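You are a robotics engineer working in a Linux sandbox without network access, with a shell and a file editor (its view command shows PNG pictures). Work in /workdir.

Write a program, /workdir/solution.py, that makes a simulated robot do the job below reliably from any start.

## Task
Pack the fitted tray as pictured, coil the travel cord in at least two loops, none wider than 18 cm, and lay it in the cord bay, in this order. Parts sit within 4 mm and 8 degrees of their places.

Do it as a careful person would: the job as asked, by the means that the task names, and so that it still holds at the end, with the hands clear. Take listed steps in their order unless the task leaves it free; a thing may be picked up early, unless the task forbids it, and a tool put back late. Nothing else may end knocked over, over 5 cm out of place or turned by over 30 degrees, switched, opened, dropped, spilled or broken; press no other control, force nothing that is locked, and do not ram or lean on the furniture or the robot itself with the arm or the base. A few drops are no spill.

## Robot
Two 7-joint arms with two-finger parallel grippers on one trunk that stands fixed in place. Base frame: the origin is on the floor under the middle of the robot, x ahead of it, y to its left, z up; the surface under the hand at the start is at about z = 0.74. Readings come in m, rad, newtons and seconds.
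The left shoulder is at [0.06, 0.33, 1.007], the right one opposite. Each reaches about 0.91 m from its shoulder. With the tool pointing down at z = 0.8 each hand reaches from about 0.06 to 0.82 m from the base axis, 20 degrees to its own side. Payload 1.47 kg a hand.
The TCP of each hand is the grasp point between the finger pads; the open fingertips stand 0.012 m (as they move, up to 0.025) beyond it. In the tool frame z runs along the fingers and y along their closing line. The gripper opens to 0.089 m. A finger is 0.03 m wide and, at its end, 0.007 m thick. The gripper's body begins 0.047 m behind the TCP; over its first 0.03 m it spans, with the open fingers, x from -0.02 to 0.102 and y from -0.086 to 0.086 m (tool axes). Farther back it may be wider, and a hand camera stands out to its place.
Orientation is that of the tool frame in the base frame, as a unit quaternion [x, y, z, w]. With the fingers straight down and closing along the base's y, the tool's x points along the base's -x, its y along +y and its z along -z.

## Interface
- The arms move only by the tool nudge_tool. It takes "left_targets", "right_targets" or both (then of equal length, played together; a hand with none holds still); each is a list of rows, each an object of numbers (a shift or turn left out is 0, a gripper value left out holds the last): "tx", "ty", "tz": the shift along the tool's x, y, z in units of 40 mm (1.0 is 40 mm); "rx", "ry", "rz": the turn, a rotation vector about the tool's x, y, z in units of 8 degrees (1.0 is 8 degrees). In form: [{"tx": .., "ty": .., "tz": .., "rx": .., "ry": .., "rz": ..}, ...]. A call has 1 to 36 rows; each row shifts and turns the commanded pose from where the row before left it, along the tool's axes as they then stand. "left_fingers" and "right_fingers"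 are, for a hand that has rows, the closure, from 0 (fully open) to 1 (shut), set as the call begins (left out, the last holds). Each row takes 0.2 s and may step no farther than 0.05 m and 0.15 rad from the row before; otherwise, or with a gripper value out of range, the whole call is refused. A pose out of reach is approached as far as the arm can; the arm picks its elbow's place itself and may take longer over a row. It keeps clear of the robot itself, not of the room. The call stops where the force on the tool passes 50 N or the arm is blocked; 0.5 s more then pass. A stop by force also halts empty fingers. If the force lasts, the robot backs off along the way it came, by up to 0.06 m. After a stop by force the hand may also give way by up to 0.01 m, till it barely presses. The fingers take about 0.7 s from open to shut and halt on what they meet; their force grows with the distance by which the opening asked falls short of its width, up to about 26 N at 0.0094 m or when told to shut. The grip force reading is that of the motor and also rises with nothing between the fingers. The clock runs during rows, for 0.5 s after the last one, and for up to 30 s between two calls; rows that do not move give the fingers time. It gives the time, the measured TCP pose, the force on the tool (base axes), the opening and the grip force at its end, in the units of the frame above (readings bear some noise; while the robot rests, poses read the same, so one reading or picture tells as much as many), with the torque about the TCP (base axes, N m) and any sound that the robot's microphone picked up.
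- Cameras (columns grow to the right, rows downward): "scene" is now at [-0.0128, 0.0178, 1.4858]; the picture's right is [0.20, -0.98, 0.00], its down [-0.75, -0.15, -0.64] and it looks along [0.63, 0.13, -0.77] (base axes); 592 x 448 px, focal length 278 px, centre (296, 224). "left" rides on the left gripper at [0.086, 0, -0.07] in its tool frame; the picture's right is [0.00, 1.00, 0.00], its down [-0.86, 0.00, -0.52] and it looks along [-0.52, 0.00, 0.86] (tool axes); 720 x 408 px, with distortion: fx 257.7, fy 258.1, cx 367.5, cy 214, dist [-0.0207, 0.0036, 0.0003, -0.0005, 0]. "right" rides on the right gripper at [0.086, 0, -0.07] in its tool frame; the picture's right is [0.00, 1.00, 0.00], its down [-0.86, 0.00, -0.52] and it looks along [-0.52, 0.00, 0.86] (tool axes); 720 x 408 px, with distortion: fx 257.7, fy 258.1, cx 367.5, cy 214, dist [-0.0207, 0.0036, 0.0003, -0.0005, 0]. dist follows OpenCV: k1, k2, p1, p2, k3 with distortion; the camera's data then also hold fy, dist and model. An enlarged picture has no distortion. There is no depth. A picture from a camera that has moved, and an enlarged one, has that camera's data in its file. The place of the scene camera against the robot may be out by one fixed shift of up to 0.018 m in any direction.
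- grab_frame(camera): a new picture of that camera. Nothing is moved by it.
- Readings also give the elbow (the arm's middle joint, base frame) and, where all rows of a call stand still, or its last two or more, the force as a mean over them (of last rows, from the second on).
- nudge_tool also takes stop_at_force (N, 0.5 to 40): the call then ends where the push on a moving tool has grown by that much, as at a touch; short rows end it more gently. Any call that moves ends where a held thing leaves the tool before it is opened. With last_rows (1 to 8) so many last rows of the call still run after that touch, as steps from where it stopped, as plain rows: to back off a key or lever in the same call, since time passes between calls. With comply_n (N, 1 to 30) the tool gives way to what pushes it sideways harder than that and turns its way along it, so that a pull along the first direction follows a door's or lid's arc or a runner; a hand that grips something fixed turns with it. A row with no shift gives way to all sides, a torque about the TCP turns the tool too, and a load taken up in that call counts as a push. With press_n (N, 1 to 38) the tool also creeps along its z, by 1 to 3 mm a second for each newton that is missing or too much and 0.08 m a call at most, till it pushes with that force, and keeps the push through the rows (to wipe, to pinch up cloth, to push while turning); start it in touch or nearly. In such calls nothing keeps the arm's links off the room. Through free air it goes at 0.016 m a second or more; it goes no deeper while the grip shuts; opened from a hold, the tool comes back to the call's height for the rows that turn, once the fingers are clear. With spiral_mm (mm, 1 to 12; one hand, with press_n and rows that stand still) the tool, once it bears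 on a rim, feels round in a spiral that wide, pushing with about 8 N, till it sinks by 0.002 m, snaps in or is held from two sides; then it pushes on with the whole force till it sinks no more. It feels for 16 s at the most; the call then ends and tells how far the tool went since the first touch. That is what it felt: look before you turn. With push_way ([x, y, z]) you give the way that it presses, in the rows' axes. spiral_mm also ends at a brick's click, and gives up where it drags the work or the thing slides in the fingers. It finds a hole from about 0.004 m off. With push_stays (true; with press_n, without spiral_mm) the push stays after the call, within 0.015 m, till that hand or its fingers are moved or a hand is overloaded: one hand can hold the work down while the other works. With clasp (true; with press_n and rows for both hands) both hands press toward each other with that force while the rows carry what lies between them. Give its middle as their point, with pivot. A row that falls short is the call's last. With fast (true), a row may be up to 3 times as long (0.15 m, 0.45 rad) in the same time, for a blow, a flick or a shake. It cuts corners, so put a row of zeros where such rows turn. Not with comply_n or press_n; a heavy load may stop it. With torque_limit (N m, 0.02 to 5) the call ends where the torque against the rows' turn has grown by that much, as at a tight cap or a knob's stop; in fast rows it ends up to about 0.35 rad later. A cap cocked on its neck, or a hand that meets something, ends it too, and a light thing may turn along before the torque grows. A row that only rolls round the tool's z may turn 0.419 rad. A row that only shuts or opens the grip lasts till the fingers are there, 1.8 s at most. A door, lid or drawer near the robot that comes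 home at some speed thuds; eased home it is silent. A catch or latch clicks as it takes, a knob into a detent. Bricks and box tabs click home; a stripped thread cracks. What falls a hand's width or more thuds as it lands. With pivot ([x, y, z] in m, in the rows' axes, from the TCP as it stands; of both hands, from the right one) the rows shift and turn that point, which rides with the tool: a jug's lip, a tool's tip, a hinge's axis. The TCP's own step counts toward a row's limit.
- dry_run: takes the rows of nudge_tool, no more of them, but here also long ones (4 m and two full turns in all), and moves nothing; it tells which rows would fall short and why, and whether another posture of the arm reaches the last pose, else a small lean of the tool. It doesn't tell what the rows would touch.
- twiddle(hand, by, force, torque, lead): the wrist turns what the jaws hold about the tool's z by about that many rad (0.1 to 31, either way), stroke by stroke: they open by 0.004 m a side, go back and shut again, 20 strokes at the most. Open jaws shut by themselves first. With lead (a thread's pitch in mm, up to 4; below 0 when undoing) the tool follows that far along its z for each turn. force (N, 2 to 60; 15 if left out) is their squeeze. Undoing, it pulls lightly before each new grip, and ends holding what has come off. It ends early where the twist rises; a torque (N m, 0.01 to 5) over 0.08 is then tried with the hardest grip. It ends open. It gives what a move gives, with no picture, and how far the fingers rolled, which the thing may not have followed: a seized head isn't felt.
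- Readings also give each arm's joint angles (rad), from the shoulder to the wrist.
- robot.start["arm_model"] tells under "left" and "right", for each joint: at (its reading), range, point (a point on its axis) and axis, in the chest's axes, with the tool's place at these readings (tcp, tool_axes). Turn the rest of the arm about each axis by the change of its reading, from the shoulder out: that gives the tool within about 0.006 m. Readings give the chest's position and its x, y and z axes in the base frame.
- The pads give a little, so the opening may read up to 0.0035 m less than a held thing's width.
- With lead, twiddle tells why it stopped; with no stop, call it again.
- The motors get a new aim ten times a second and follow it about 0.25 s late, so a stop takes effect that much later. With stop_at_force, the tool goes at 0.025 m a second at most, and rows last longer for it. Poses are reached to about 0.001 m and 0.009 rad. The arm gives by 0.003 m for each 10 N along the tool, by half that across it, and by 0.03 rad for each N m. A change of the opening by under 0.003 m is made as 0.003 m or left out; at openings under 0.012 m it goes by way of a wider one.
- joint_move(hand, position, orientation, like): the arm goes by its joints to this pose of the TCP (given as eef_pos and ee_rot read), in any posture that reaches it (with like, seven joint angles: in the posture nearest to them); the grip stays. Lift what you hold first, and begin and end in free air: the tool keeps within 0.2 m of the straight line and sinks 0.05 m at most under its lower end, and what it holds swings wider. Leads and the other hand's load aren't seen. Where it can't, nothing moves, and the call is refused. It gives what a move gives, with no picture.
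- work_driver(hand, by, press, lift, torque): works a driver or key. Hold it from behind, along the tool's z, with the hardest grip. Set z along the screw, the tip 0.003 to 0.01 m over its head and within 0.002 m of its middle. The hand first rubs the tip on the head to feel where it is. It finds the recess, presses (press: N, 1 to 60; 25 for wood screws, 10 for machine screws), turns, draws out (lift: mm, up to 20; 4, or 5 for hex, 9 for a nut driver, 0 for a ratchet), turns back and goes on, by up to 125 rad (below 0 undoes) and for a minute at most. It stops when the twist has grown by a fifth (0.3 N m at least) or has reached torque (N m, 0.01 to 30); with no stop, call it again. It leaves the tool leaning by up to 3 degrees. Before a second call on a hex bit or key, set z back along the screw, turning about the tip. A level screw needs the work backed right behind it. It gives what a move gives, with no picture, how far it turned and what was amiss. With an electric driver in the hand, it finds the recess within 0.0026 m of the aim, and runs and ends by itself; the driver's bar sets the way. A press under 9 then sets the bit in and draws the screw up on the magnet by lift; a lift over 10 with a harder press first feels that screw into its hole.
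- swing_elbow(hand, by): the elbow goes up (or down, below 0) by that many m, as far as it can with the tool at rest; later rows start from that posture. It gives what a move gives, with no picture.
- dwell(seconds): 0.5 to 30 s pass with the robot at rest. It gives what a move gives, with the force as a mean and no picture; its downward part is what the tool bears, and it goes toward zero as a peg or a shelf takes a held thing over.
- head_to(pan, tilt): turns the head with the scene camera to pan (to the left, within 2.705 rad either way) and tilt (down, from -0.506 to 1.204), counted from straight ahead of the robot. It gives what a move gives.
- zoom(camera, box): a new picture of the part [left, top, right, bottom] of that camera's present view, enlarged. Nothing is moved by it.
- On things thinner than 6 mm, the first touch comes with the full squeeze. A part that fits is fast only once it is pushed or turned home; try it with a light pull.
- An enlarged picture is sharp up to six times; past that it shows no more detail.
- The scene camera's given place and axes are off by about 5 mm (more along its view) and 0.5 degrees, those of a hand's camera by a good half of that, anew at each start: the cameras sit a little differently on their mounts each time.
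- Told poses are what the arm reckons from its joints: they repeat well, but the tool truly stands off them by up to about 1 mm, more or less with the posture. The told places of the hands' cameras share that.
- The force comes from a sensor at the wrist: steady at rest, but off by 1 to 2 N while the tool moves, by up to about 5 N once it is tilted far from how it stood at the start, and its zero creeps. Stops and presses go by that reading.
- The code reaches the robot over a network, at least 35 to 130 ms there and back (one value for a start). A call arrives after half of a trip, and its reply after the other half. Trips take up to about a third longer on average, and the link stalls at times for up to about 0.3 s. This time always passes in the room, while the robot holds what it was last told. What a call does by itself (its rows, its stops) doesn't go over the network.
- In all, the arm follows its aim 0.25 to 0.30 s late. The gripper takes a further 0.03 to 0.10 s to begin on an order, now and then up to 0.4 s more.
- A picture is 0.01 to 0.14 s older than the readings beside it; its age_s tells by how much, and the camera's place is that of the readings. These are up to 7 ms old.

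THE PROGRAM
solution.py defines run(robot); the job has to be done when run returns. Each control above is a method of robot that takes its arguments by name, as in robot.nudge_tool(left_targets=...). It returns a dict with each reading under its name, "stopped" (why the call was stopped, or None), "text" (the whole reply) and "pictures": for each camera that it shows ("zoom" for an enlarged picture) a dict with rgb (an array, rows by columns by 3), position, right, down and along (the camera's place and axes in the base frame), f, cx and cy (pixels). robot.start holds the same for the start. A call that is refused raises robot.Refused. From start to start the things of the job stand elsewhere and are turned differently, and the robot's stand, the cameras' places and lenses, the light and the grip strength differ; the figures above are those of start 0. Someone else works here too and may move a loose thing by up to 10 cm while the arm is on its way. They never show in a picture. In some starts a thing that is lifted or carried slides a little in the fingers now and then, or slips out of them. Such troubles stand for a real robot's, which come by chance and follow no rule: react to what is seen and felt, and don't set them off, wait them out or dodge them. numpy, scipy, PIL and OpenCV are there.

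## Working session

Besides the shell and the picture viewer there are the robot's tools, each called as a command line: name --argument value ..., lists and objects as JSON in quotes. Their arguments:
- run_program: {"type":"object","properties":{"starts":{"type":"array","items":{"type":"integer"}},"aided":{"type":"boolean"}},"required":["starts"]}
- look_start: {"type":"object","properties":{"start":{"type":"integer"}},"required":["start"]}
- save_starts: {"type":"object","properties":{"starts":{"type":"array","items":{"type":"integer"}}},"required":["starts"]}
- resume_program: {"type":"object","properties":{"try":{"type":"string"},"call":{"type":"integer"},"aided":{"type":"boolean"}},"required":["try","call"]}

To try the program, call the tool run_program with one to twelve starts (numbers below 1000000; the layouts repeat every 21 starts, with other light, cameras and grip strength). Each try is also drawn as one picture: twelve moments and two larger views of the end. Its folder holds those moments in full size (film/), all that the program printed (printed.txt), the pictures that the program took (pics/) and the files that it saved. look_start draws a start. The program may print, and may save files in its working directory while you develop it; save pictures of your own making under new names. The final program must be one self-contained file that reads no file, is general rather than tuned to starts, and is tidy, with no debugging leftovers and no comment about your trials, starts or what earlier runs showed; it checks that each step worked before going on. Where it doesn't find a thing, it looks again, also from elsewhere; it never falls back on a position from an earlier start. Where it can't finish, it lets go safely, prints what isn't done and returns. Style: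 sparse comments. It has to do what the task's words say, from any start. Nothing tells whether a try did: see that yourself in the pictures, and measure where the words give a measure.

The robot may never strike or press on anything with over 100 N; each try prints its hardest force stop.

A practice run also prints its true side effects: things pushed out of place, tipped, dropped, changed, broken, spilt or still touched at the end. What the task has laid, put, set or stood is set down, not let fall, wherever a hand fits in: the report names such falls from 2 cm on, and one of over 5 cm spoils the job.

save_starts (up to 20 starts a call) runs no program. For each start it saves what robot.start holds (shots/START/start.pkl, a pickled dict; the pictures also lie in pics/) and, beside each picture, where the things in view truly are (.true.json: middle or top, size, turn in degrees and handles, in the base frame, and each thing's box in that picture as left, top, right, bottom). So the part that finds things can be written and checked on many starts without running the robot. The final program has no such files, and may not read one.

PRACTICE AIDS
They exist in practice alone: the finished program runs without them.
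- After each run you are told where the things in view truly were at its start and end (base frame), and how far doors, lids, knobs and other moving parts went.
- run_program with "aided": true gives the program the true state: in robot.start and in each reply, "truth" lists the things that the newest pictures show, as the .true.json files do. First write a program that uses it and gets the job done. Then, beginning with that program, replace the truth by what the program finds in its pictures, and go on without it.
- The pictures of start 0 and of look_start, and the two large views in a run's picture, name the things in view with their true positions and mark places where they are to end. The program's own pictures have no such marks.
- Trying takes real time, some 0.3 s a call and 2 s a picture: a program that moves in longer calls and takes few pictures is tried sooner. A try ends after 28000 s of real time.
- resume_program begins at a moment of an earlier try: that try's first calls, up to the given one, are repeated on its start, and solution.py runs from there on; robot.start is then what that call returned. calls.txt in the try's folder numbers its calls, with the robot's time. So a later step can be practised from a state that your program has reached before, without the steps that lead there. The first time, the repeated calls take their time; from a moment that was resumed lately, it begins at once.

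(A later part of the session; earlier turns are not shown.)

```bash
cd /workdir && wc -l dev/src/* && cat dev/mk.sh && cat dev/src/57_look.py && cat dev/src/45_find.py
```

```text
    68 dev/src/00_head.py
   150 dev/src/10_arm.py
    89 dev/src/20_view.py
    43 dev/src/30_fit.py
   112 dev/src/35_tray.py
   109 dev/src/40_parts.py
   216 dev/src/45_find.py
   118 dev/src/50_room.py
    86 dev/src/55_move.py
   186 dev/src/57_look.py
   345 dev/src/58_pack.py
    92 dev/src/60_trace.py
   474 dev/src/62_coil.py
    30 dev/src/90_main.py
  2118 total
#!/bin/sh
cd /workdir; cat dev/src/*.py dev/shim.py "$@" > solution.py; python3 -m py_compile solution.py
# ---------------------------------------------------------------- surveying the table

ORDER = ["diffuser", "nozzle", "adapter", "spray", "cap", "brush", "dryer"]
LEFT_TRAY = [((-0.06, 0.05, 0.27), (-0.02, 0.02), -100), ((-0.06, -0.06, 0.27), (-0.02, -0.02), 70)]
LEFT_SIDE = [((-0.05, 0.2, 0.3), (0.05, 0.35), 30), ((0.1, 0.25, 0.3), (0.08, 0.35), 20)]
RIGHT_TRAY = [((-0.06, -0.05, 0.27), (-0.02, -0.02), 100), ((-0.1, -0.02, 0.3), (-0.05, -0.02), 0),
              ((-0.08, -0.12, 0.3), (-0.03, -0.1), -70)]
RIGHT_SIDE = [((-0.06, -0.25, 0.35), (-0.02, -0.33), -70), ((-0.18, -0.37, 0.33), (-0.16, -0.37), 0),
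              ((0.14, -0.34, 0.33), (0.16, -0.34), 0), ((-0.02, -0.55, 0.35), (0.0, -0.42), 90)]
FRONT = [((-0.22, -0.1, 0.33), (-0.22, -0.05), 80), ((-0.25, 0.06, 0.33), (-0.22, 0.1), 80)]
ROUND = [((-0.08, 0.07, 0.24), (0, 0), -20), ((-0.08, -0.09, 0.24), (0, 0), 25)]
ALL_ROUND = [((0.16 * x, 0.16 * y, 0.2), (0, 0), facing) for x, y, facing in ((0, -1, -90), (1, 0, 0), (0, 1, 90), (-1, 0, 180))]
FOUND = 0.38


class Surveyor(Bench):
    """Knows where things are; upset holds the parts that may have fallen."""

    def __init__(self, robot):
        super().__init__(robot)
        self.upset = set()

    def overlook_tray(self):
        """A view of the whole tray, and its rough pose."""
        for eye in ((0.55, 0.09, 1.17), (0.52, -0.02, 1.2), (0.45, 0.2, 1.2), (0.6, 0.12, 1.12)):
            view = self.glance(self.left, vec(*eye), vec(eye[0] + 0.03, eye[1], TABLE), 0)
            tray = spot_tray(view) if view else None
            if tray is not None:
                return view, fit_tray([view], tray)[0]
        raise Trouble("the tray is nowhere to be seen")

    def survey(self):
        room = self.room
        first, tray = self.overlook_tray()
        left = [first] + self.tour(self.left, tray, LEFT_TRAY)
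        beside = self.tour(self.left, tray, LEFT_SIDE)
        right = self.tour(self.right, tray, RIGHT_TRAY)
        loose = self.tour(self.right, tray, RIGHT_SIDE)
        views = left + beside + right + loose
        hands = [self.left] * len(left + beside) + [self.right] * len(right + loose)
        room.tray, share = fit_tray(views, tray, hands=hands)
        log("tray", room.tray, round(share, 2))  #D
        for hand in self.hands:
            own = [view for view, owner in zip(views, hands) if owner is hand]
            hand.tint = table_tint(own, room.tray)
            for view in own:
                view.tint = hand.tint
        room.carve(views, ~room.walls)
        room.find_walls()
        for name in ORDER:
            self.search(name, beside if name == "dryer" else loose)

    def spots(self, views):
        """Where something might rest within these views."""
        spots = box_points(np.arange(0.25, 1.05, 0.005), np.arange(-0.7, 0.6, 0.005), [TABLE])
        inside = [np.abs(view.project(spots) / view.rgb.shape[1::-1] - 0.5).max(1) < 0.48 for view in views]
        spots = spots[(np.sum(inside, 0) >= min(2, len(views))) & (Relief(self.room.walls * TALL).at(spots) == 0)]
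        spots[self.room.on_tray(spots), 2] = FLOOR
        return spots

    def search(self, name, views, leads=()):
        """Look for a part anywhere in these views, and leaning near any of the leads."""
        spots = self.spots(views)
        for other, T in self.room.parts.items():
            if other != name:
                spots = spots[np.linalg.norm(spots[:, :2] - T[:2, 3], axis=1) > 0.02]
        low = Relief(self.room.seen).at(spots) < TABLE + 0.15
        falls = [None, *FALLS.get(name, [])] if name in self.upset else [None]
        fits = [find(name, views, some, fall) for some in (spots[low], spots[~low]) if len(some) for fall in falls]
        if name in self.upset:
            fits = [(T, closeness(name, T, views)) for T, _ in fits]
        fits = sorted(fits, key=lambda fit: -fit[1])[:3]
        if leads and (not fits or fits[0][1] < 0.72):
            leaning = [loosened(name, T, views) for T in [*leads, *[T for T, _ in fits]]]
            fits += [(T, closeness(name, T, views) - 0.06) for T in leaning]
        T, score = max(fits, key=lambda fit: fit[1], default=(None, 0))
        log("search", name, *([] if T is None else [T[:3, 3], T[:3, 2].round(2)]), np.array([s for _, s in fits]).round(2))  #D
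        self.room.parts.pop(name, None)
        if score > FOUND:
            self.room.parts[name] = right_way_up(name, T, views) if leads else T
            self.room.forget(name)
        return score > FOUND

    def examine(self, name):
        """Look at a part that may have fallen from all round."""
        room = self.room
        for _ in range(2):
            T = room.parts[name]
            middle = moved(T, MIDDLES[name])
            views = self.tour(self.left if middle[1] > room.tray[1] + 0.03 else self.right, middle, ALL_ROUND, 0.25)
            if room.on_tray(middle):
                self.refit_tray(views)
            if not self.search(name, views, [T]):
                return
            if np.linalg.norm(moved(room.parts[name], MIDDLES[name]) - middle) < 0.06:
                break
        log("examined", name, moved(room.parts[name], MIDDLES[name]), room.parts[name][:3, 2].round(2), truth(self, name) and [truth(self, name)[k] for k in ("centre", "tilt", "yaw")])  #D
        self.upset.discard(name)

    def others(self, name):
        return [piece for other, T in self.room.parts.items() if other != name for piece in placed(other, T)]

    def confirm(self, name, views):
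        """Fit a part anew near where it was last seen."""
        if name not in self.room.parts:
            return False
        T = self.room.parts[name]
        spread = vec(0.004, 0.004, 0, 0, 0, 0.1 * (name in PERIODS or fallen(T)))
        above = RING_TOP if np.linalg.norm((T - self.place(name))[:2, 3]) < 0.01 else 0
        starts = [frame(shift, np.eye(3)) @ T for shift in np.r_[[vec(0, 0, 0)], box_points((-0.003, 0.003), (-0.003, 0.003), [0])]]
        fit, score = best_fit(name, starts, views, spread, (4, 2.5, 1.5, 1.5), above=above)
        colour = likeness(name, fit, views)
        log("confirm", name, (fit - T)[:3, 3] * 1000, round(np.degrees(rotvec(fit[:3, :3] @ T[:3, :3].T)[2]), 1), round(colour, 2), round(score / (colour + 1e-9), 2))  #D
        there = colour > 0.2 and score > 0.55 * colour
        if there:
            self.room.parts[name] = fit
        return there

    def place(self, name):
        """The pose in which a part belongs."""
        x, y, z, yaw = PLACES[name]
        T = frame(from_tray(self.room.tray, vec(x, y, TABLE + z)), yawed(self.room.tray[2] + np.radians(yaw)))
        if name == "cap" and "spray" in self.room.parts:
            T[:2, 3] = self.room.parts["spray"][:2, 3]
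        return T

    def refit_tray(self, views):
        """Follow the tray, and what lies in it, if it has been pushed."""
        room, hidden = self.room, self.others(None)
        tray, share = room.tray, 0
        for shift in np.r_[[vec(0, 0, 0)], box_points((-0.004, 0.004), (-0.004, 0.004), [0])]:
            if share < 0.8:
                tray, share = max((tray, share), fit_tray(views, room.tray + shift, hidden, reaches=(3.9, 3, 2, 1.5)), key=lambda fit: fit[1])
        if share < 0.5:
            view, tray = self.overlook_tray()
            tray, share = fit_tray([view, *views, *self.tour(self.left, tray, LEFT_TRAY)], tray, hidden)
        log("refit tray", (tray - room.tray) * 1000, round(share, 2))  #D
        if share > 0.5:
            change = frame(vec(*tray[:2], 0), yawed(tray[2] - room.tray[2])) @ frame(-vec(*room.tray[:2], 0), np.eye(3))
            if np.abs(tray - room.tray)[:2].max() > 0.0025:
                room.parts = {name: change @ T if room.on_tray(T[:3, 3]) else T for name, T in room.parts.items()}
            room.tray = tray

    def beside_tray(self, points):
        return to_tray(self.room.tray, points)[..., 1] < -TRAY_HALF[1]

    def review_loose(self):
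        """Look again at everything to the right of the tray."""
        room = self.room
        views = self.tour(self.right, room.tray, RIGHT_SIDE)
        room.carve(views, self.beside_tray(CELLS))
        for name in [name for name, T in room.parts.items() if self.beside_tray(T[:3, 3])]:
            if self.confirm(name, views) or self.search(name, views):
                room.forget(name)

    def review(self, name):
        """Look again at a part that is on or near the tray."""
        room = self.room
        middle = moved(room.parts[name], MIDDLES[name])
        if middle[1] > room.tray[1] + 0.2:
            views = self.tour(self.left, room.tray, LEFT_SIDE)
            if not self.confirm(name, views):
                self.search(name, views)
            return
        views = self.tour(self.left if middle[1] > room.tray[1] else self.right, middle, ROUND, 0.25)
        if room.on_tray(middle):
            self.refit_tray(views)
        if not self.confirm(name, views):
            self.upset.add(name)

    def locate(self, name):
        """The present pose of a part, from new pictures."""
        room = self.room
        if name in room.parts and name not in self.upset:
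            self.review_loose() if self.beside_tray(room.parts[name][:3, 3]) else self.review(name)
        if name in room.parts and name in self.upset:
            self.examine(name)
        for hand, stops in ((self.right, RIGHT_SIDE), (self.right, RIGHT_TRAY), (self.right, FRONT), (self.left, LEFT_SIDE)):
            if name not in room.parts and self.search(name, self.tour(hand, room.tray, stops)) and name in self.upset:
                self.examine(name)
        if name not in room.parts:
            self.upset.add(name)
            raise Trouble(f"the {name} is nowhere to be seen")
        return room.parts[name]


# ---------------------------------------------------------------- finding the parts

# Logarithmic brightness, red/green and blue/green against the table, then the spread of each.
PAINTS = {
    "table": (-0.15, 0.0, 0.0, 0.3, 0.02, 0.02),
    "tray": (-0.15, 0.17, -0.22, 0.4, 0.03, 0.04),
    "grey": (-0.7, 0.06, -0.02, 0.3, 0.025, 0.02),
    "white": (0.0, 0.1, -0.07, 0.35, 0.028, 0.025),
    "black": (-1.7, 0.06, -0.04, 0.45, 0.08, 0.07),
    "pink": (-0.3, 0.5, 0.08, 0.45, 0.17, 0.07),
    "wood": (-0.7, 0.31, -0.32, 0.45, 0.07, 0.11),
    "blue": (-0.7, -0.26, 0.36, 0.4, 0.11, 0.12),
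}
# The tray throws warm light on what stands in it.
WARMED = {"grey": vec(0, 0.075, -0.08), "white": vec(0, 0.04, -0.045), "black": vec(0, 0.11, -0.11)}
COATS = {
    "diffuser": ["black grey"] * 3 + ["black"] * 2,
    "nozzle": ["grey"] * 4 + ["grey black"],
    "adapter": ["white grey", "white"],
    "spray": ["pink white", "white", "white"],
    "cap": ["pink"] * 2,
    "brush": ["wood", "wood", "wood black"],
    "dryer": ["blue black"] * 3 + ["blue"] * 5 + ["blue black"] * 7,
    "plug": ["black"] * 5,
}
POSTURES = {"dryer": frame(0.042 * UP, turn([0.24, 0.14, 0])), "plug": frame(0.009 * UP, np.eye(3))}
FALLS = {"nozzle": [(115, 0, 0)], "adapter": [(90, 0, 0), (0, 90, 0)], "spray": [(90, 0, 0)], "cap": [(90, 0, 0)]}
# The turn after which a part looks the same again; round parts have none.
PERIODS = {"nozzle": np.pi, "adapter": np.pi, "brush": 2 * np.pi, "dryer": 2 * np.pi, "plug": 2 * np.pi}


def tones(image):
    r, g, b = np.moveaxis(np.log(image + 6), -1, 0)
    return np.stack([(r + g + b) / 3, r - g, b - g], -1)


def table_tint(views, tray):
    """The colour of the table in one camera's pictures, taken round the front of the tray."""
    spots = from_tray(tray, box_points(np.arange(-0.3, 0.1, 0.01), np.arange(-0.35, 0.35, 0.01), [TABLE]))
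    spots = spots[(np.abs(to_tray(tray, spots)[:, :2]) > TRAY_HALF + 0.04).any(1)]
    return np.nanmedian(np.concatenate([tones(sample(masked(view), view.project(spots))) for view in views]), 0)


def paints(view):
    """How likely each pixel shows each paint; NaN on the gripper."""
    if view.paints is None:
        tone = tones(view.rgb) - view.tint.astype(np.float32)
        free = ~view.gripper()
        ground = [tone[..., 0][free & (np.abs(tone[..., 1:] - PAINTS[name][1:3]).max(2) < 0.04)] - brighter
                  for name, brighter in (("table", 0), ("tray", 0.12))]
        tone[..., 0] -= np.percentile(np.concatenate(ground + [np.zeros(200)]), 70)
        burnt = view.rgb.min(2) > np.where(tone[..., 0] > 0.12, 205, 249)
        tone[burnt, 1:] = PAINTS["white"][1:3]  # highlights lose their colour

        def fit(name, shift=0):
            middle, spread = np.float32(PAINTS[name]).reshape(2, 3)
            return (1 + (((tone - middle - np.float32(shift)) / spread) ** 2).sum(2) / 8) ** -5.5 / spread.prod()

        fits = {name: fit(name) for name in PAINTS}
        for name, shift in WARMED.items():
            fits[name] = 0.55 * fits[name] + 0.25 * fit(name, shift / 2) + 0.2 * fit(name, shift)
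        total = np.where(free, sum(fits.values()) + 3, np.nan)
        view.paints = {name: fits[name] / total for name in fits}
    return view.paints


def coat(view, names):
    return sum(paints(view)[name] for name in names.split())


def average(values, axis=None, default=0.0):
    """Mean of the known values, drawn toward the default where there are hardly any."""
    return (np.nansum(values, axis) + 0.5 * default) / (np.isfinite(values).sum(axis) + 0.5)


def likeness(name, T, views):
    """How well the colours inside the silhouette suit the part, in the worse half of the views."""
    rates = []
    for view in views:
        best = np.full(view.rgb.shape[:2], -1, np.float32)
        for piece, names in zip(placed(name, T), COATS[name]):
            mask = view.cover([piece.mean(0) + 0.9 * (piece - piece.mean(0))])
            best[mask] = np.maximum(best[mask], coat(view, names)[mask])
        if (best >= 0).sum() > 80:
            rates.append(best[best >= 0].mean())
    return np.mean(sorted(rates)[:len(rates) // 2 + 1]) if rates else 0.0


def distinctness(name, T, views):
    """How little of the part's colours there is just outside its silhouette."""
    rates = []
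    for view in views:
        mask, scale = view.cover(placed(name, T)).astype(np.uint8), np.clip(view.scale(T[:3, 3]) / 1000, 0.5, 4)
        band = cv2.dilate(mask, disc(5 * scale)) > cv2.dilate(mask, disc(1.5 * scale))
        rates.append(coat(view, " ".join(set(" ".join(COATS[name]).split())))[band])
    return 1 - average(np.concatenate(rates))


def guesses(name, views, spots, postures, count=4):
    """Likely poses of a part that lies in one of the postures at one of the spots, by colour alone."""
    inner, outer, images = [], [], []
    for piece, names in zip(SHAPES[name], COATS[name]):
        way = piece[2::10] - piece.mean(0)
        inner.append(piece.mean(0) + 0.7 * way)
        outer.append(piece[2::10] + 0.008 * unit(way))
        images.append([coat(view, names) for view in views])

    def rate(points, pictures):
        return average(np.array([sample(image, view.project(points)) for view, image in zip(views, pictures)]), 0, 0.3)

    core = len(inner) // 2
    rated = []
    for posture in postures:
        turned = frame(moved(posture, inner[core].mean(0)) * [-1, -1, 0], np.eye(3)) @ posture
        rough = rate(spots[:, None] + moved(turned, inner[core][::3]), images[core]).mean(1)
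        near = spots[np.argsort(-rough)[:min(2500, (rough > 0.35).sum() + 1)], None]
        score = np.mean([rate(near + moved(turned, a), pictures).mean(1) ** 2
                         - 0.6 * rate(near + moved(turned, b), pictures).mean(1) ** 2
                         for a, b, pictures in zip(inner, outer, images)], 0)
        rated += [(score[i], near[i, 0], turned) for i in np.argsort(-score)[:150]]
    picks = []
    for _, spot, turned in sorted(rated, key=lambda entry: -entry[0]):
        alike = [np.abs(turned[:2, :2] - other[:2, :2]).max() for at, other in picks if np.abs(spot - at).max() < 0.025]
        if len(picks) < count and len(alike) < 2 and min(alike, default=1) > 0.6:
            picks.append((spot, turned))
    return [frame(spot, np.eye(3)) @ turned for spot, turned in picks]


def best_fit(name, starts, views, spread, reaches, alone=False, **options):
    """The best pose reached from several starts, and its score from 0 to 1; alone if it has to stand out."""
    fits = [fit_shape(name, T, views, spread, reaches, **options) for T in starts]
    return max([(T, share * likeness(name, T, views) * (distinctness(name, T, views) if alone else 1))
                for T, share in fits], key=lambda fit: fit[1])


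def closeness(name, T, views):
    """The score of a pose if each picture may be a little off; it tells like postures apart."""
    shares = np.array([fit_shape(name, T, [view], vec(0.003, 0.003, 0.003, 0, 0, 0), (3.5, 2.5, 1.5, 1.5))[1] for view in views])
    return shares.sum() / max((shares > 0).sum(), min(2, len(views))) * likeness(name, T, views) * distinctness(name, T, views)


def grounded(name, R, spot=(0, 0, 0)):
    """The pose of a part so turned that rests with its middle over the spot."""
    points = np.concatenate(SHAPES[name]) @ R.T
    return frame(spot - vec(*points.mean(0)[:2], points[:, 2].min()), R)


def fallen(T):
    return T[2, 2] < 0.85


def find(name, views, spots, fall=None):
    """The best pose of a part that rests at one of the spots, upright or after this fall, and its score."""
    rest = POSTURES.get(name, np.eye(4)) if fall is None else grounded(name, turn(np.radians(fall)))
    period = PERIODS.get(name, 0.1) if fall is None else 2 * np.pi
    yaws = np.arange(0, period, np.pi / 16 if name in ("brush", "dryer", "plug", "spray") else np.pi / 8)
    spread = vec(0.01, 0.01, 0, 0, 0, 0.3 * (period > 1))
    starts = guesses(name, views, spots, [frame(0, yawed(yaw)) @ rest for yaw in yaws], 10 if period > 1 else 6)
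    T, _ = best_fit(name, starts, views, spread, (7, 5, 3, 2), True)
    twists = {"nozzle": (0, -0.3, 0.3), "adapter": (0, np.pi / 2)}.get(name, (0,)) if fall is None else (0, np.pi, -0.4, 0.4)
    for _ in range(2):
        middle = moved(T, MIDDLES[name]) * [1, 1, 0]
        starts = [frame(middle + shift, yawed(twist)) @ frame(-middle, np.eye(3)) @ T
                  for twist in twists for shift in box_points((-0.002, 0.002), (-0.002, 0.002), [0])]
        T, score = best_fit(name, starts + [T], views, spread, (4, 2.5, 1.5, 1.5), True)
    return T, score


def loosened(name, T, views):
    """The best pose near T of a part that may lean on something."""
    for lean in (0.4, 0.3, 0.15):
        about = frame(moved(T, MIDDLES[name]), np.eye(3))
        axes = yawed(np.arange(6) * np.pi / 3)[:, :, 0]
        starts = [frame(0.015 * lean * UP, np.eye(3)) @ hinged(about[:3, 3], lean * axis) @ T for axis in axes]
        if lean > 0.3:
            points = np.concatenate(placed(name, T))
            starts += [hinged(points[(points @ (np.cross(axis, UP) - 2 * UP)).argmax()], 0.5 * axis) @ T for axis in axes]
        T, _ = best_fit(name, starts + [T], views, vec(0.01, 0.01, 0.01, 0.3, 0.3, 0.3), (20 * lean, 3, 2, 1.5), True, about=about)
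    return T


def by_slot(T, views):
    """The pose of the standing nozzle, turned so that it suits the dark slot of its mouth."""
    twists, shifts = np.radians(np.arange(-20, 20.1, 0.5)), box_points(*[np.arange(-5, 6) / 1000] * 2, [0.054])
    x = np.linspace(-0.019, 0.019, 14)
    lines = [np.c_[x, side * width * np.sqrt(1 - (x / 0.03) ** 2), 0 * x] for width in (0.003, 0.0064) for side in (-1, 1)]
    points = moved(T, (np.concatenate(lines) @ yawed(-twists))[:, None] + shifts[:, None])
    contrast = np.zeros(len(twists))
    for view in views:
        shade = sample(np.log(masked(view).mean(2) + 6), view.project(points)).reshape(*points.shape[:2], 2, -1)
        if np.isfinite(shade).mean() > 0.9:
            slot, rim = np.moveaxis(np.minimum(shade, np.nanmedian(shade)), 2, 0)
            contrast += np.nanmax((rim - slot).mean(2), 1, initial=0)
    return T @ frame(0, yawed(twists[contrast.argmax()])) if contrast.max() > 0.15 else T


def blemish(T, height, views):
    """How uneven a part's end face at this height looks; a middling value if no view faces it."""
    face = box_points(*[np.arange(-11, 12) / 1000] * 2, [height])
    face, rates = moved(T, face[np.hypot(face[:, 0], face[:, 1]) < 0.0115]), []
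    for view in views:
        grey = sample(masked(view), view.project(face)).mean(1)
        if unit(view.p - face[0]) @ T[:3, 2] * (1 if height else -1) > 0.35 and np.isfinite(grey).all():
            rates.append(1 - np.divide(*np.percentile(grey, [3, 90])))
    return np.mean(rates) if rates else 0.3


def right_way_up(name, T, views):
    """The adapter and the cap have the same outline either way up; their holes tell the ends apart."""
    height = SHAPES[name][-1][:, 2].max()
    holes_on_top = blemish(T, height, views) - blemish(T, 0, views)
    if holes_on_top * {"adapter": 1, "cap": -1}.get(name, 0) < 0:
        return T @ frame(height * UP, turn([np.pi, 0, 0]))
    return T
```

```bash
cd /workdir && cat dev/src/62_coil.py
```

```text
# ---------------------------------------------------------------- coiling the cord

# The cord is springy, so no twist may stay in it. Its plug is first led round to lie across it; this ring is pinched
# shut and turned once more round, which makes the second loop. Both loops are then carried into the bay together.
# Keys of a stroke: x, y in the tray's frame, z, then the heading, bank and pitch of the cord in the grip.
STRETCH = vec((-0.225, -0.66, 1.0, -80), (-0.175, -0.61, 0.90, -60), (-0.005, -0.45, 0.80, 10), (0.055, -0.40, 0.79, 40))
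AROUND = vec((0.095, -0.36, 0.80, 60), (0.055, -0.23, 0.82, 130), (-0.065, -0.17, 0.83, 200), (-0.145, -0.2, 0.81, 245),
             (-0.23, -0.2, 0.795, 250), (-0.347, -0.232, 0.785, 244))
RAISED = vec(-0.205, -0.30, 0.88, -85)
ROUND_AGAIN = vec((-0.2, -0.35, 0.91, 75), (-0.125, -0.35, 0.83, 80), (-0.138, -0.276, 0.825, 112), (-0.176, -0.21, 0.825, 142),
                  (-0.22, -0.16, 0.82, 168), (-0.25, -0.125, 0.81, 185), (-0.25, -0.125, 0.79, 185))
MEETING = vec(-0.22, -0.075)  # the ring is set down on the cord's first stretch within 3 cm of here
OVER_WALL = vec((-0.205, -0.09, 0.84, 205, 15, 15), (-0.18, -0.095, 0.895, 215, 14, 28), (-0.15, -0.10, 0.922, 240, 14, 32),
                (-0.12, -0.10, 0.93, 280, 14, 38), (-0.085, -0.10, 0.928, 320, 10, 38), (-0.072, -0.11, 0.905, 337, 5, 30),
                (-0.072, -0.12, 0.86, 337, 5, 18))
SWEEP = vec((-0.075, -0.11, 0.9, 337, 10, 30), (-0.08, -0.095, 0.93, 330, 25, 38), (-0.04, -0.08, 0.935, 337, 28, 35),
            (-0.05, -0.1, 0.91, 337, 15, 28))
INTO_BAY = vec((-0.073, -0.144, 0.815, 338, 0, 8), (-0.074, -0.152, 0.777, 339, 0, 0))
BAY_RIM = resample(vec((-0.124, -0.01, RIM), (-0.124, -0.187, RIM), (0.046, -0.187, RIM), (0.046, -0.01, RIM)), 0.002)
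OVER_BAY = [((-0.04, -0.16, 0.27), (-0.04, -0.17), 90), ((-0.14, -0.15, 0.27), (-0.05, -0.17), 90),
            ((0.03, -0.15, 0.27), (-0.04, -0.17), 90), ((-0.07, -0.1, 0.27), (-0.12, -0.1), 0)]
LEAD, PINCH_AT, TAIL = 0.19, 0.627, 0.064  # from the dryer to the first and to the second loop, and from that to the plug
SPRING = 0.008  # by which the tail draws back when it is let go
WATCH = ((-0.16, 0.18, 0.195), (-0.17, -0.07, 0.04), 75)
PLUG_GRIP = TABLE + 0.026
STACKED = 0.0053  # the opening at which the strands lie one above the other, so that each is clamped
WORKING = ((0.014, 0.2), (0.02, -0.2), (0.014, 0), (0.026, 0.3), (0.02, -0.3), (0.032, 0))  # openings and turns that settle them
WRIST_PLAY = 160
TABLE_EDGE = -0.41
OVER_CORD = [((-0.205, -0.36, 0.38), (-0.205, -0.36), 90), ((-0.005, -0.16, 0.38), (-0.105, -0.13), 90),
             ((-0.275, -0.16, 0.38), (-0.205, -0.11), 90), ((-0.175, -0.01, 0.38), (-0.175, 0.02), 90)]
Crossing = collections.namedtuple("Crossing", "first tail point heading angle")


def crossing(cord):
    """Where the cord's end lies across it, or None."""
    fine = resample(cord, 0.002)
    s, angle = np.linspace(0, CORD_LENGTH, len(fine)), headings(fine)
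    apart = np.linalg.norm(fine[:, None, :2] - fine[:, :2], axis=2)
    apart[(s[:, None] > s - 0.25) | (s < 0.8) | (s[:, None] < 0.35)] = 1
    i, j = np.unravel_index(apart.argmin(), apart.shape)
    between = angle[i] - angle[j] + 360
    if apart[i, j] < 0.004 and 10 < between < 130:
        return Crossing(s[i], CORD_LENGTH - s[j], (fine[i] + fine[j]) / 2, angle[i] - between / 2, between)
    return None


def leaned(hand, p, R):
    """The same attitude, tipped outward as far as the arm needs to reach the point."""
    way, angle = outward(hand, p), np.radians(np.arange(0, 45, 0.5))
    far, high = (p - hand.chain.shoulder) @ way, p[2] - hand.chain.shoulder[2]
    wrist = np.hypot(far - 0.247 * np.sin(angle) - 0.076 * np.cos(angle), high + 0.247 * np.cos(angle) - 0.076 * np.sin(angle))
    more = angle[(wrist < 0.638).argmax()] - np.arcsin(R[:, 2] @ way)
    return turn(max(more, 0) * np.clip((far - 0.55) / 0.07, 0, 1) * np.cross(way, UP)) @ R


class Coiler(Packer):
    """Coils the cord with the right hand; back tells whether the tool's x points back along the cord."""

    wound = None  # the plug's heading with all the turns that it has been given
    left_at = None  # where the cord's end was last let go

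    def pose(self, key, back):
        p, (course, bank, pitch) = from_tray(self.room.tray, key[:3]), np.radians(np.r_[key, 0, 0][3:6])
        R = Rot.from_euler("ZYX", [self.room.tray[2] + course, -pitch, bank]).as_matrix()
        R = leaned(self.right, p, R @ aim(np.pi * back))
        return p - 0.022 * (R[:, 2] + UP), R

    def key(self, point, course):
        return np.r_[to_tray(self.room.tray, point), course - np.degrees(self.room.tray[2])]

    def stroke(self, keys, back=True, wound=360):
        """Carry the cord through the keys; the plug is wound by so much more than the cord in the grip."""
        hand, keys, poses = self.right, [np.r_[key, 0, 0][:6] for key in keys], []
        for a, b in zip(keys, keys[1:]):
            n = int(max(np.linalg.norm(b[:3] - a[:3]) / 0.022, np.linalg.norm(b[3:] - a[3:]) / 7)) + 1
            poses += [(self.pose(key, back), key[3]) for key in np.linspace(a, b, n + 1)[1:]]
        stop = hand.follow([pose for pose, _ in poses])
        log("stroke", stop, keys[-1][:4], (hand.p - poses[-1][0][0]) * 1000, np.degrees(np.linalg.norm(rotvec(hand.R.T @ poses[-1][0][1]))).round(1), hand.read("joint angles").round(2), hand.gap)  #D
        self.wound = wound + min(poses, key=lambda entry: np.linalg.norm(entry[0][0] - hand.p))[1]
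        self.left_at = hand.p
        if hand.gap < 0.0025:
            raise Trouble("the cord slipped out of the fingers")
        if stop:
            raise Trouble(f"the hand with the cord was {stop}")

    def line(self, views, search=LOOSE, length=CORD_LENGTH, hidden=None):
        """Trace the cord; hidden holds, for each view, the pieces of what stands before it."""
        dryer, brush = self.room.parts["dryer"], placed("brush", self.place("brush"))
        root = moved(dryer, vec(0.054, 0, 0) + 0.136 * HANDLE_WAY)
        maps = [cord_evidence(view, search, [*brush, *pieces]) for view, pieces in zip(views, hidden or [[]] * len(views))]
        return trace_cord(views, maps, root, dryer[:3, :3] @ HANDLE_WAY, self.room.tray, search, length)

    def trace(self):
        """The cord's line and the plug's pose."""
        self.right.fingers(0)
        views = self.tour(self.right, self.room.tray, OVER_CORD)
        cord, support = self.line(views)
        plug = self.find_plug(cord[-1], views)
        if self.wound is None:
            followed = np.linalg.norm(cord[-1] - plug[:3, 3]) < 0.08
            self.wound = headings(cord if followed else np.array([cord[0], plug[:3, 3]]))[-1]
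        log("trace", support.mean().round(2), support.min().round(2), "end", to_tray(self.room.tray, cord[-1]), headings(cord)[-1].round(), self.course(plug).round(), *[np.array([x]).ravel() for x in crossing(cord) or ()]); np.save(f"trace_{TAG[0]}.npy", cord)  #D
        return cord, plug

    def find_plug(self, near, views=None):
        """Look for the plug near a point, then all over the table; what is seen from afar is checked from close by."""
        def among(spots, views):
            at = to_tray(self.room.tray, spots)[:, :2]
            spots = spots[(at[:, 0] > TABLE_EDGE) & (~self.room.on_tray(spots) | (np.abs(at - BAY[:2]) < BAY_HALF).all(1))]
            if not len(spots):
                raise Trouble("the plug cannot lie there")
            return find("plug", views, spots)

        def around(point, reach, views=None):
            spots = point * [1, 1, 0] + box_points(*[np.arange(-reach, reach, 0.004)] * 2, [TABLE])
            spots[self.room.on_tray(spots), 2] = FLOOR
            return among(spots, views or self.tour(self.right, point, ROUND, 0.3))

        def anywhere(views):
            return around(among(self.spots(views), views)[0][:3, 3], 0.03)

        looks = [(lambda: around(near, 0.06, views), 0.45), (lambda: anywhere(views), 0.29)] if views else []
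        looks += [(lambda at=at, reach=reach: around(at, reach), 0.29) for at, reach in ((near, 0.06), (self.left_at, 0.13)) if at is not None]
        looks += [(lambda stops=stops: anywhere(self.tour(self.right, self.room.tray, stops)), 0.29) for stops in (OVER_CORD, RIGHT_SIDE, FRONT)]
        for look, enough in looks:
            with contextlib.suppress(Trouble):
                plug, score = look()
                log("plug at" if score > enough else "plug?", to_tray(self.room.tray, plug[:3, 3]), np.degrees(heading(plug[:3, 0])).round(), round(score, 2))  #D
                if score > enough:
                    return plug
        raise Trouble("the plug is nowhere to be seen")

    def course(self, plug):
        return self.wound + np.degrees(wrap(heading(plug[:3, 0]) - np.radians(self.wound)))

    def take_plug(self, plug, back):
        """Grip the plug; gives the key of the grip."""
        hand, gap = self.right, 0.038 if self.room.on_tray(plug[:3, 3]) else 0.05
        for height in (HOVER, 0):
            key = self.key(vec(*(plug[:3, 3] - 0.006 * plug[:3, 0])[:2], plug[2, 3] + 0.017), self.course(plug))
            p, R = self.pose(key, back)
            if height:
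                self.go(hand, p + height * UP, R)
                hand.fingers(gap)
                fit, score = best_fit("plug", [plug], [hand.look(plug[:3, 3], 0.16)], vec(0.004, 0.004, 0, 0, 0, 0.1), (5, 3, 2, 1.5))
                log("plug", (fit - plug)[:3, 3] * 1000, round(score, 2))  #D
                if score < 0.25:
                    raise Trouble("the plug has been moved")
                plug = fit
        if Relief(stamp(np.zeros_like(self.room.seen), self.room.tray_pieces())).hand(p, R, gap, 0) < -0.002:
            raise Trouble("the plug lies too near a wall of the tray")
        hand.move(p + 0.025 * UP, R)
        hand.move(p, R, stop_at_force=6)
        if hand.p[2] > p[2] + 0.007 or not 0.015 < hand.fingers(0) < 0.036:
            self.release(hand, gap)
            raise Trouble("the grip on the plug is wrong")
        return key

    def lead(self, plug, keys, back):
        """Take the plug through the keys and set it down under the last."""
        hand = self.right
        first = self.take_plug(plug, back)
        last = vec(*keys[-1][:2], PLUG_GRIP + 0.0005, keys[-1][3])
        self.stroke([first, first + vec(0, 0, 0.025, 0), *keys, last + vec(0, 0, 0.012, 0)], back, 0)
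        if hand.gap < 0.012:
            raise Trouble("the plug slid through the fingers")
        hand.move(*self.pose(last, back), step=0.002, stop_at_force=3)
        for gap in (0.029, 0.033, 0.04, 0.05, 0.065):
            hand.fingers(gap)
        hand.move(hand.p + 0.025 * UP, step=0.004)
        hand.move(hand.p + 0.05 * UP)
        hand.fingers(0)

    def straight_course(self, point):
        """The heading of the cord at which the wrist is in the middle of its range."""
        return np.degrees(heading(point - self.right.chain.shoulder)) + 9

    def unwind(self):
        """Turn the plug back, grip by grip, till the cord has no loops; gives the plug's pose."""
        for i in range(5):
            TAG[0] = f"a{i}"  #D
            _, plug = self.trace()
            course = self.course(plug)
            turned = course - self.straight_course(plug[:3, 3])
            if abs(turned) < WRIST_PLAY:
                return plug
            way, half_turns = np.sign(turned), np.ceil((abs(turned) - WRIST_PLAY) / 180)
            spot = vec(-0.2, -0.42, 0.82)
            end = way * max(way * self.straight_course(from_tray(self.room.tray, spot)) + 180 * half_turns - WRIST_PLAY, 0)
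            log("unwind", course, half_turns, end)  #D
            above = self.key(vec(*plug[:2, 3], 0.92), course)
            self.lead(plug, [above, vec(-0.22, -0.55, 0.97, (course + 3 * end) / 4), vec(*spot, end)], half_turns % 2)
        raise Trouble("the cord stays twisted")

    def make_loop(self):
        """Lay the cord's end across it; gives the crossing."""
        self.lead(self.unwind(), STRETCH, False)
        TAG[0] = "b"  #D
        self.lead(self.find_plug(from_tray(self.room.tray, STRETCH[-1, :3])), AROUND, True)
        for slack in (0.0095, 0.0095, 0.012, 0.018):
            TAG[0] = f"c{slack}"  #D
            cord, plug = self.trace()
            cross = crossing(cord)
            if cross and abs(cross.tail - TAIL) < slack and abs(cross.first - PINCH_AT) < slack + 0.004:
                return cross
            if np.linalg.norm(cord[-1] - plug[:3, 3]) > 0.08 or headings(cord)[-1] < 150:
                break
            shift = (cord[round(PINCH_AT / CORD_STEP)] - cord[round((CORD_LENGTH - TAIL - SPRING) / CORD_STEP)]) * [1, 1, 0]
            log("shift", shift)  #D
            self.lead(plug, [self.key(plug[:3, 3] - 0.006 * plug[:3, 0] + shift + 0.035 * UP, self.course(plug))], True)
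        raise Trouble("the cord does not stay in a loop")

    def clamp(self):
        """Shut the fingers and let the strands settle; tells whether each of them is clamped."""
        hand = self.right
        if hand.fingers(0) < 0.0025:
            raise Trouble("the fingers missed the cord")
        for _ in range(3):
            log("pinch", hand.gap, hand.read("gripper_force"), _)  #D
            if hand.gap < STACKED and hand.read("gripper_force") > 17:
                return True
            if hand.gap > 0.0074:
                break
            hand.link.call("dwell", seconds=1.5)
        return False

    def gather(self, p, R):
        """Find the table with the open fingers, and shut them along it toward p till the strands are clamped."""
        hand, above = self.right, self.right.p
        for wider in (min(hand.gap + 0.018, FULL_GAP), None):
            hand.move(vec(*above[:2], TABLE + tip_depth(hand.gap) - 0.004), R, step=0.001, stop_at_force=3)
            ground = hand.p[2] - tip_depth(hand.gap)
            log("touch", round(ground, 4))  #D
            if wider is None or ground < TABLE + 0.0032:
                break
            hand.move(hand.p + 0.006 * UP)
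            hand.fingers(wider)
        for gap in [*np.arange(hand.gap - 0.01, 0.011, -0.01), 0]:
            hand.move(vec(*p[:2], ground + tip_depth(max(gap, 0.005)) + 0.0002), R, right_fingers=1 - gap / FULL_GAP)
        p = hand.p
        for gap, twist in 2 * WORKING:
            if self.clamp():
                return
            gap, twist = (hand.gap + 0.0032, 0) if hand.gap < STACKED + 0.0005 else (gap, twist)
            hand.move(p, yawed(twist) @ R, right_fingers=1 - gap / FULL_GAP)
        self.clamp()

    def pinch(self, cross):
        """Grip both strands at the crossing, with the wrist flipped so that it can turn on afterwards."""
        hand = self.right
        key = self.key(vec(*cross.point[:2], TABLE + tip_depth(0.005)), cross.heading)
        p, R = self.pose(key, True)
        for height, swivel in ((0.16, 0.35), (0.22, 0.2), (0.13, 0.5), (0.27, 0.35)):
            q, _ = hand.chain.inverse(p + height * UP, R @ yawed(np.pi))
            q[0, 4:6] = 2.9, -q[0, 5]
            with contextlib.suppress(Trouble):
                hand.jump(p + height * UP, R, hand.chain.inverse(p + height * UP, R, q, 100, swivel)[0][0])
                break
        else:
            raise Trouble("the wrist cannot be flipped")
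        hand.fingers(0.072)
        hand.move(p + 0.003 * UP, R)
        self.gather(p, R)
        return key

    def swap_wrist(self, p, R, q):
        """Go over to another posture of the wrist in small steps, the TCP on a straight line."""
        hand = self.right
        start, angles = hand.p, hand.read("joint angles")
        for u in np.linspace(0, 1, 11)[1:]:
            step = angles + u * (q - angles)
            for _ in range(10):
                tcp, tool, points, axes = hand.chain.forward(step)
                step[[0, 1, 3]] += np.linalg.solve(np.cross(axes[0], tcp[0] - points[0])[[0, 1, 3]].T, start + u * (p - start) - tcp[0])
            hand.jump(tcp[0], tool[0], step)

    def stand_by(self):
        centre, (eye, target, facing) = vec(*self.room.tray[:2], TABLE), WATCH
        self.travel(self.left, *viewpoint(centre + eye, centre + target, np.radians(facing)))

    def watch(self, length):
        """The first stretch of the cord, seen from both hands."""
        hand, middle = self.right, from_tray(self.room.tray, vec(-0.16, -0.06, 0.77))
        self.stand_by()
        in_the_way = [hand.p + piece @ hand.R.T for piece in hand_pieces(hand.gap)]
        return self.line([self.left.look(middle, 0.3), hand.look()], LIFTED, length, [in_the_way, []])[0]

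    def lead_round(self, key):
        """Lead the pinched ring round to the cord's first stretch."""
        hand = self.right
        self.stroke([key, key + vec(0, 0, 0.04, 0), RAISED])
        p, R = self.pose(ROUND_AGAIN[0], True)
        self.swap_wrist(p, R, hand.chain.inverse(p, R)[0][0])
        self.stand_by()
        TAG[0] = "w"  #D
        self.stroke(ROUND_AGAIN)
        return ROUND_AGAIN[-1]

    def black_spots(self, z):
        """Where the right hand sees the cord, if it lies at this height: offsets along and across the fingers."""
        hand = self.right
        view = hand.look()
        ground = view.on_plane(np.argwhere(cord_evidence(view, COILED, []) > 0.75)[:, ::-1].astype(float), z) - hand.p
        return ground @ unit(hand.R[:, 0] * [1, 1, 0]), ground @ unit(hand.R[:, 1] * [1, 1, 0])

    def straddle(self):
        """Bring the open fingers to either side of the strands below, short of the loops' far side."""
        hand = self.right
        along, across = self.black_spots(TABLE + 0.003)
        below = (np.abs(along) < 0.013) & (np.abs(across + 0.008) < 0.041)
        outer = across[below].min(initial=-0.026) - 0.01
        inner = across[below & (along < -0.002)].max(initial=0.003) + 0.009
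        log("straddle", round(outer, 3), round(inner, 3))  #D
        hand.move(hand.p + (outer + inner) / 2 * hand.R[:, 1], right_fingers=max(1 - (inner - outer) / FULL_GAP, 0))
        hand.look()  #D

    def regrip(self, key):
        """Set the ring down on the cord's first stretch and grip them together; gives the key reached."""
        hand, course = self.right, ROUND_AGAIN[-1, 3]
        inward = yawed(np.radians(course))[:, 1]
        for z in (0.785, 0.777):
            cord = self.watch(LEAD + 0.01)
            last, key = key, self.key(vec(*cord[round(LEAD / CORD_STEP), :2], z) - 0.018 * inward, course)
            log("lower", key * [1000, 1000, 1000, 1], ((cord[16::3] - hand.p) @ hand.R * 1000).round().astype(int).tolist())  #D
            if np.abs(key[:2] - MEETING).max() > 0.03:
                key[:2] = MEETING
            self.stroke([last, key])
        for u in (0.2, 0.4, 0.7, 1):
            p, R = self.pose(key + u * vec(*0.016 * inward, 12), True)
            hand.move(p, R, right_fingers=1 - 0.054 * u / FULL_GAP)
        hand.move(p + 0.007 * R[:, 1], R, right_fingers=1 - 0.068 / FULL_GAP)
        key += vec(*0.016 * inward, 12)
        self.straddle()
        self.gather(p, R)
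        key[2] = hand.p[2]
        raised = vec(*(key[:2] + [0.012, -0.008]), 0.80, 200, 15)
        self.stroke([key, raised])
        return raised

    def holds_lead(self):
        """Whether the cord's first stretch is seen to rise with the fingers."""
        hand, cord = self.right, self.watch(LEAD)
        lead = (cord - hand.p) @ hand.R
        log("lead", lead[np.abs(lead[:, 0] - 0.03).argmin()] * 1000, np.abs(lead[:, 0] - 0.03).argmin(), round(cord[14, 2] - TABLE, 3), hand.gap, NCALL[0])  #D
        return lead[np.abs(lead[:, 0] - 0.03).argmin(), 2] < 0.031 or cord[round(0.14 / CORD_STEP), 2] > TABLE + 0.04

    def let_go(self, gaps):
        """Open step by step and rise, till the fingers shut on nothing."""
        hand = self.right
        for gap in gaps:
            hand.fingers(gap)
        for gap in (max(hand.gap, 0.034), 0.075):
            hand.move(hand.p + 0.03 * UP, step=0.004)
            hand.fingers(gap)
        for _ in range(3):
            hand.move(hand.p + 0.04 * UP)
            if hand.fingers(0) < 0.002:
                return
            log("TROUBLE still held", hand.gap)  #D
            hand.fingers(FULL_GAP)
        raise Trouble("the cord clings to the fingers")

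    def strays(self):
        """Whether a strand hangs on the outer side of the fingers."""
        along, across = self.black_spots(RIM)
        log("strays", ((across < -0.03) & (np.hypot(along, across) < 0.16)).sum())  #D
        return ((across < -0.03) & (np.hypot(along, across) < 0.16)).sum() > 120

    def stow(self, key):
        """Carry the coil into the bay, or back again if a loop stays outside; tells if it is in."""
        self.park(self.left)
        keys = [key, *OVER_WALL]
        for _ in range(3):
            self.stroke(keys)
            if not self.strays():
                self.stroke([OVER_WALL[-1], *INTO_BAY])
                self.right.look()  #D
                self.let_go((0.012, 0.018, 0.026))
                return True
            keys = [OVER_WALL[-1], *SWEEP, OVER_WALL[-1]]
        self.stroke([*OVER_WALL[::-1], key])
        return False

    def inspect_coil(self):
        """The line of the coiled cord, with the views that show it."""
        for shift in (0, vec(0.012, 0.02, 0)):
            views = self.tour(self.right, self.room.tray + shift, OVER_BAY, 0.4)
            self.refit_tray(views)
            cord, support = self.line(views, COILED)
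            turns = np.ptp(headings(cord)[[0, -1]]) / 360
            log("coiled?", support.mean().round(2), support.min().round(2), "turns", turns.round(2), np.array(loop_widths(cord)), "z", cord[:, 2].mean().round(3), cord[20:, 2].max().round(3), to_tray(self.room.tray, cord[-1]), "out", self.overhang(cord).max().round(4), self.overhang(cord).argmax()); np.save(f"trace_{TAG[0]}.npy", cord)  #D
            if support.mean() > 0.72 and support.min() > 0.2 and turns > 2:
                return cord, views
        raise Trouble("the cord is not seen to lie in two loops")

    def overhang(self, cord):
        """How far each point of the cord stands out of the bay, which is open toward the dryer's handle."""
        at = to_tray(self.room.tray, cord)[:, :2]
        out = np.abs(at - BAY[:2]) - BAY_HALF
        out[(at[:, 0] < -0.06) & (at[:, 1] > BAY[1]), 1] = 0
        return out.max(1)

    def riding(self, cord, views):
        """What lies on the bay's walls, as a point, its heading and the opening that takes it; or None."""
        out = self.overhang(cord)
        out[(cord[:, 2] < RIM + 0.001) & (out < 0.009)] = 0
        if out.max() > 0.0025:
            return cord[out.argmax()], headings(cord)[out.argmax()], 0.026
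        rim = from_tray(self.room.tray, BAY_RIM)
        under = gaussian_filter1d(covered(views, rim).astype(float), 3)
        if under.max() > 0.4:
            point, course = rim[under.argmax()], headings(rim)[under.argmax()]
            plug = np.linalg.norm((cord[-1] + 3 * (cord[-1] - cord[-2]) - point)[:2]) < 0.04
            return point + (0.009 if plug else 0.002) * yawed(np.radians(course))[:, 1], course, 0.05 if plug else 0.026
        return None

    def tuck(self, point, course, gap):
        """Take a strand or the plug off the bay's wall, inward and down."""
        hand, straight = self.right, self.straight_course(point)
        key = self.key(vec(*point[:2], RIM), straight + wrap(course - straight, 180))
        p, R = self.pose(key, False)
        key[2] += RIM + 0.001 - (p + hand_points(0.01)[0] @ R.T)[:, 2].min()
        p, R = self.pose(key, False)
        self.go(hand, p + HOVER * UP, R)
        hand.fingers(gap)
        hand.move(p + 0.015 * UP, R)
        hand.move(p, R, stop_at_force=4)
        width, inset = hand.fingers(0), 0.016
        log("tuck", key, gap, (hand.p - p) * 1000, hand.gap)  #D
        key[:2] = BAY[:2] + np.clip(key[:2] - BAY[:2], inset - BAY_HALF, BAY_HALF - inset)
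        hand.follow([(hand.p + 0.004 * UP, R), self.pose(key + vec(0, 0, 0.004, 0), False)], step=0.006)
        hand.move(hand.p - (RIM - FLOOR - 0.004) * UP, step=0.002, stop_at_force=3)
        self.let_go([max(width + 0.006, 0.013)])

    def tidy_coil(self):
        """Check the coil, and tuck in what stands out."""
        for tucks in range(5):
            TAG[0] = f"z{tucks}"  #D
            cord, views = self.inspect_coil()
            rider = self.riding(cord, views)
            if rider is None or tucks == 4:
                break
            self.tuck(*rider)
        if rider is not None:
            raise Trouble("a strand still lies on the bay's wall")
        if max(loop_widths(cord), default=1) > 0.18:
            raise Trouble("a loop is too wide")

    def drop_cord(self):
        """Set down what the right hand may still hold, and bring its wrist back to the usual posture."""
        hand = self.right
        if 0.0025 < hand.gap < 0.036 and hand.read("gripper_force") > 3:
            hand.move(vec(*hand.p[:2], PLUG_GRIP), step=0.005, stop_at_force=3)
            self.let_go((hand.gap + 0.008, hand.gap + 0.02))
        if abs(hand.read("joint angles")[4]) > 1.5:
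            p, R = self.pose(ROUND_AGAIN[0], True)
            hand.move(vec(*hand.p[:2], p[2]))
            self.swap_wrist(p, R, hand.chain.inverse(p, R)[0][0])

    def coil(self):
        for _ in range(4):
            try:
                key = self.lead_round(self.pinch(self.make_loop()))
                for _ in range(7):
                    key = self.regrip(key)
                    if self.holds_lead() and self.stow(key):
                        return
                raise Trouble("the fingers do not get the cord's first stretch")
            except Trouble as trouble:
                print(trouble)
                log("TROUBLE", trouble, NCALL[0])  #D
                self.drop_cord()
        raise Trouble("the cord could not be coiled")
```

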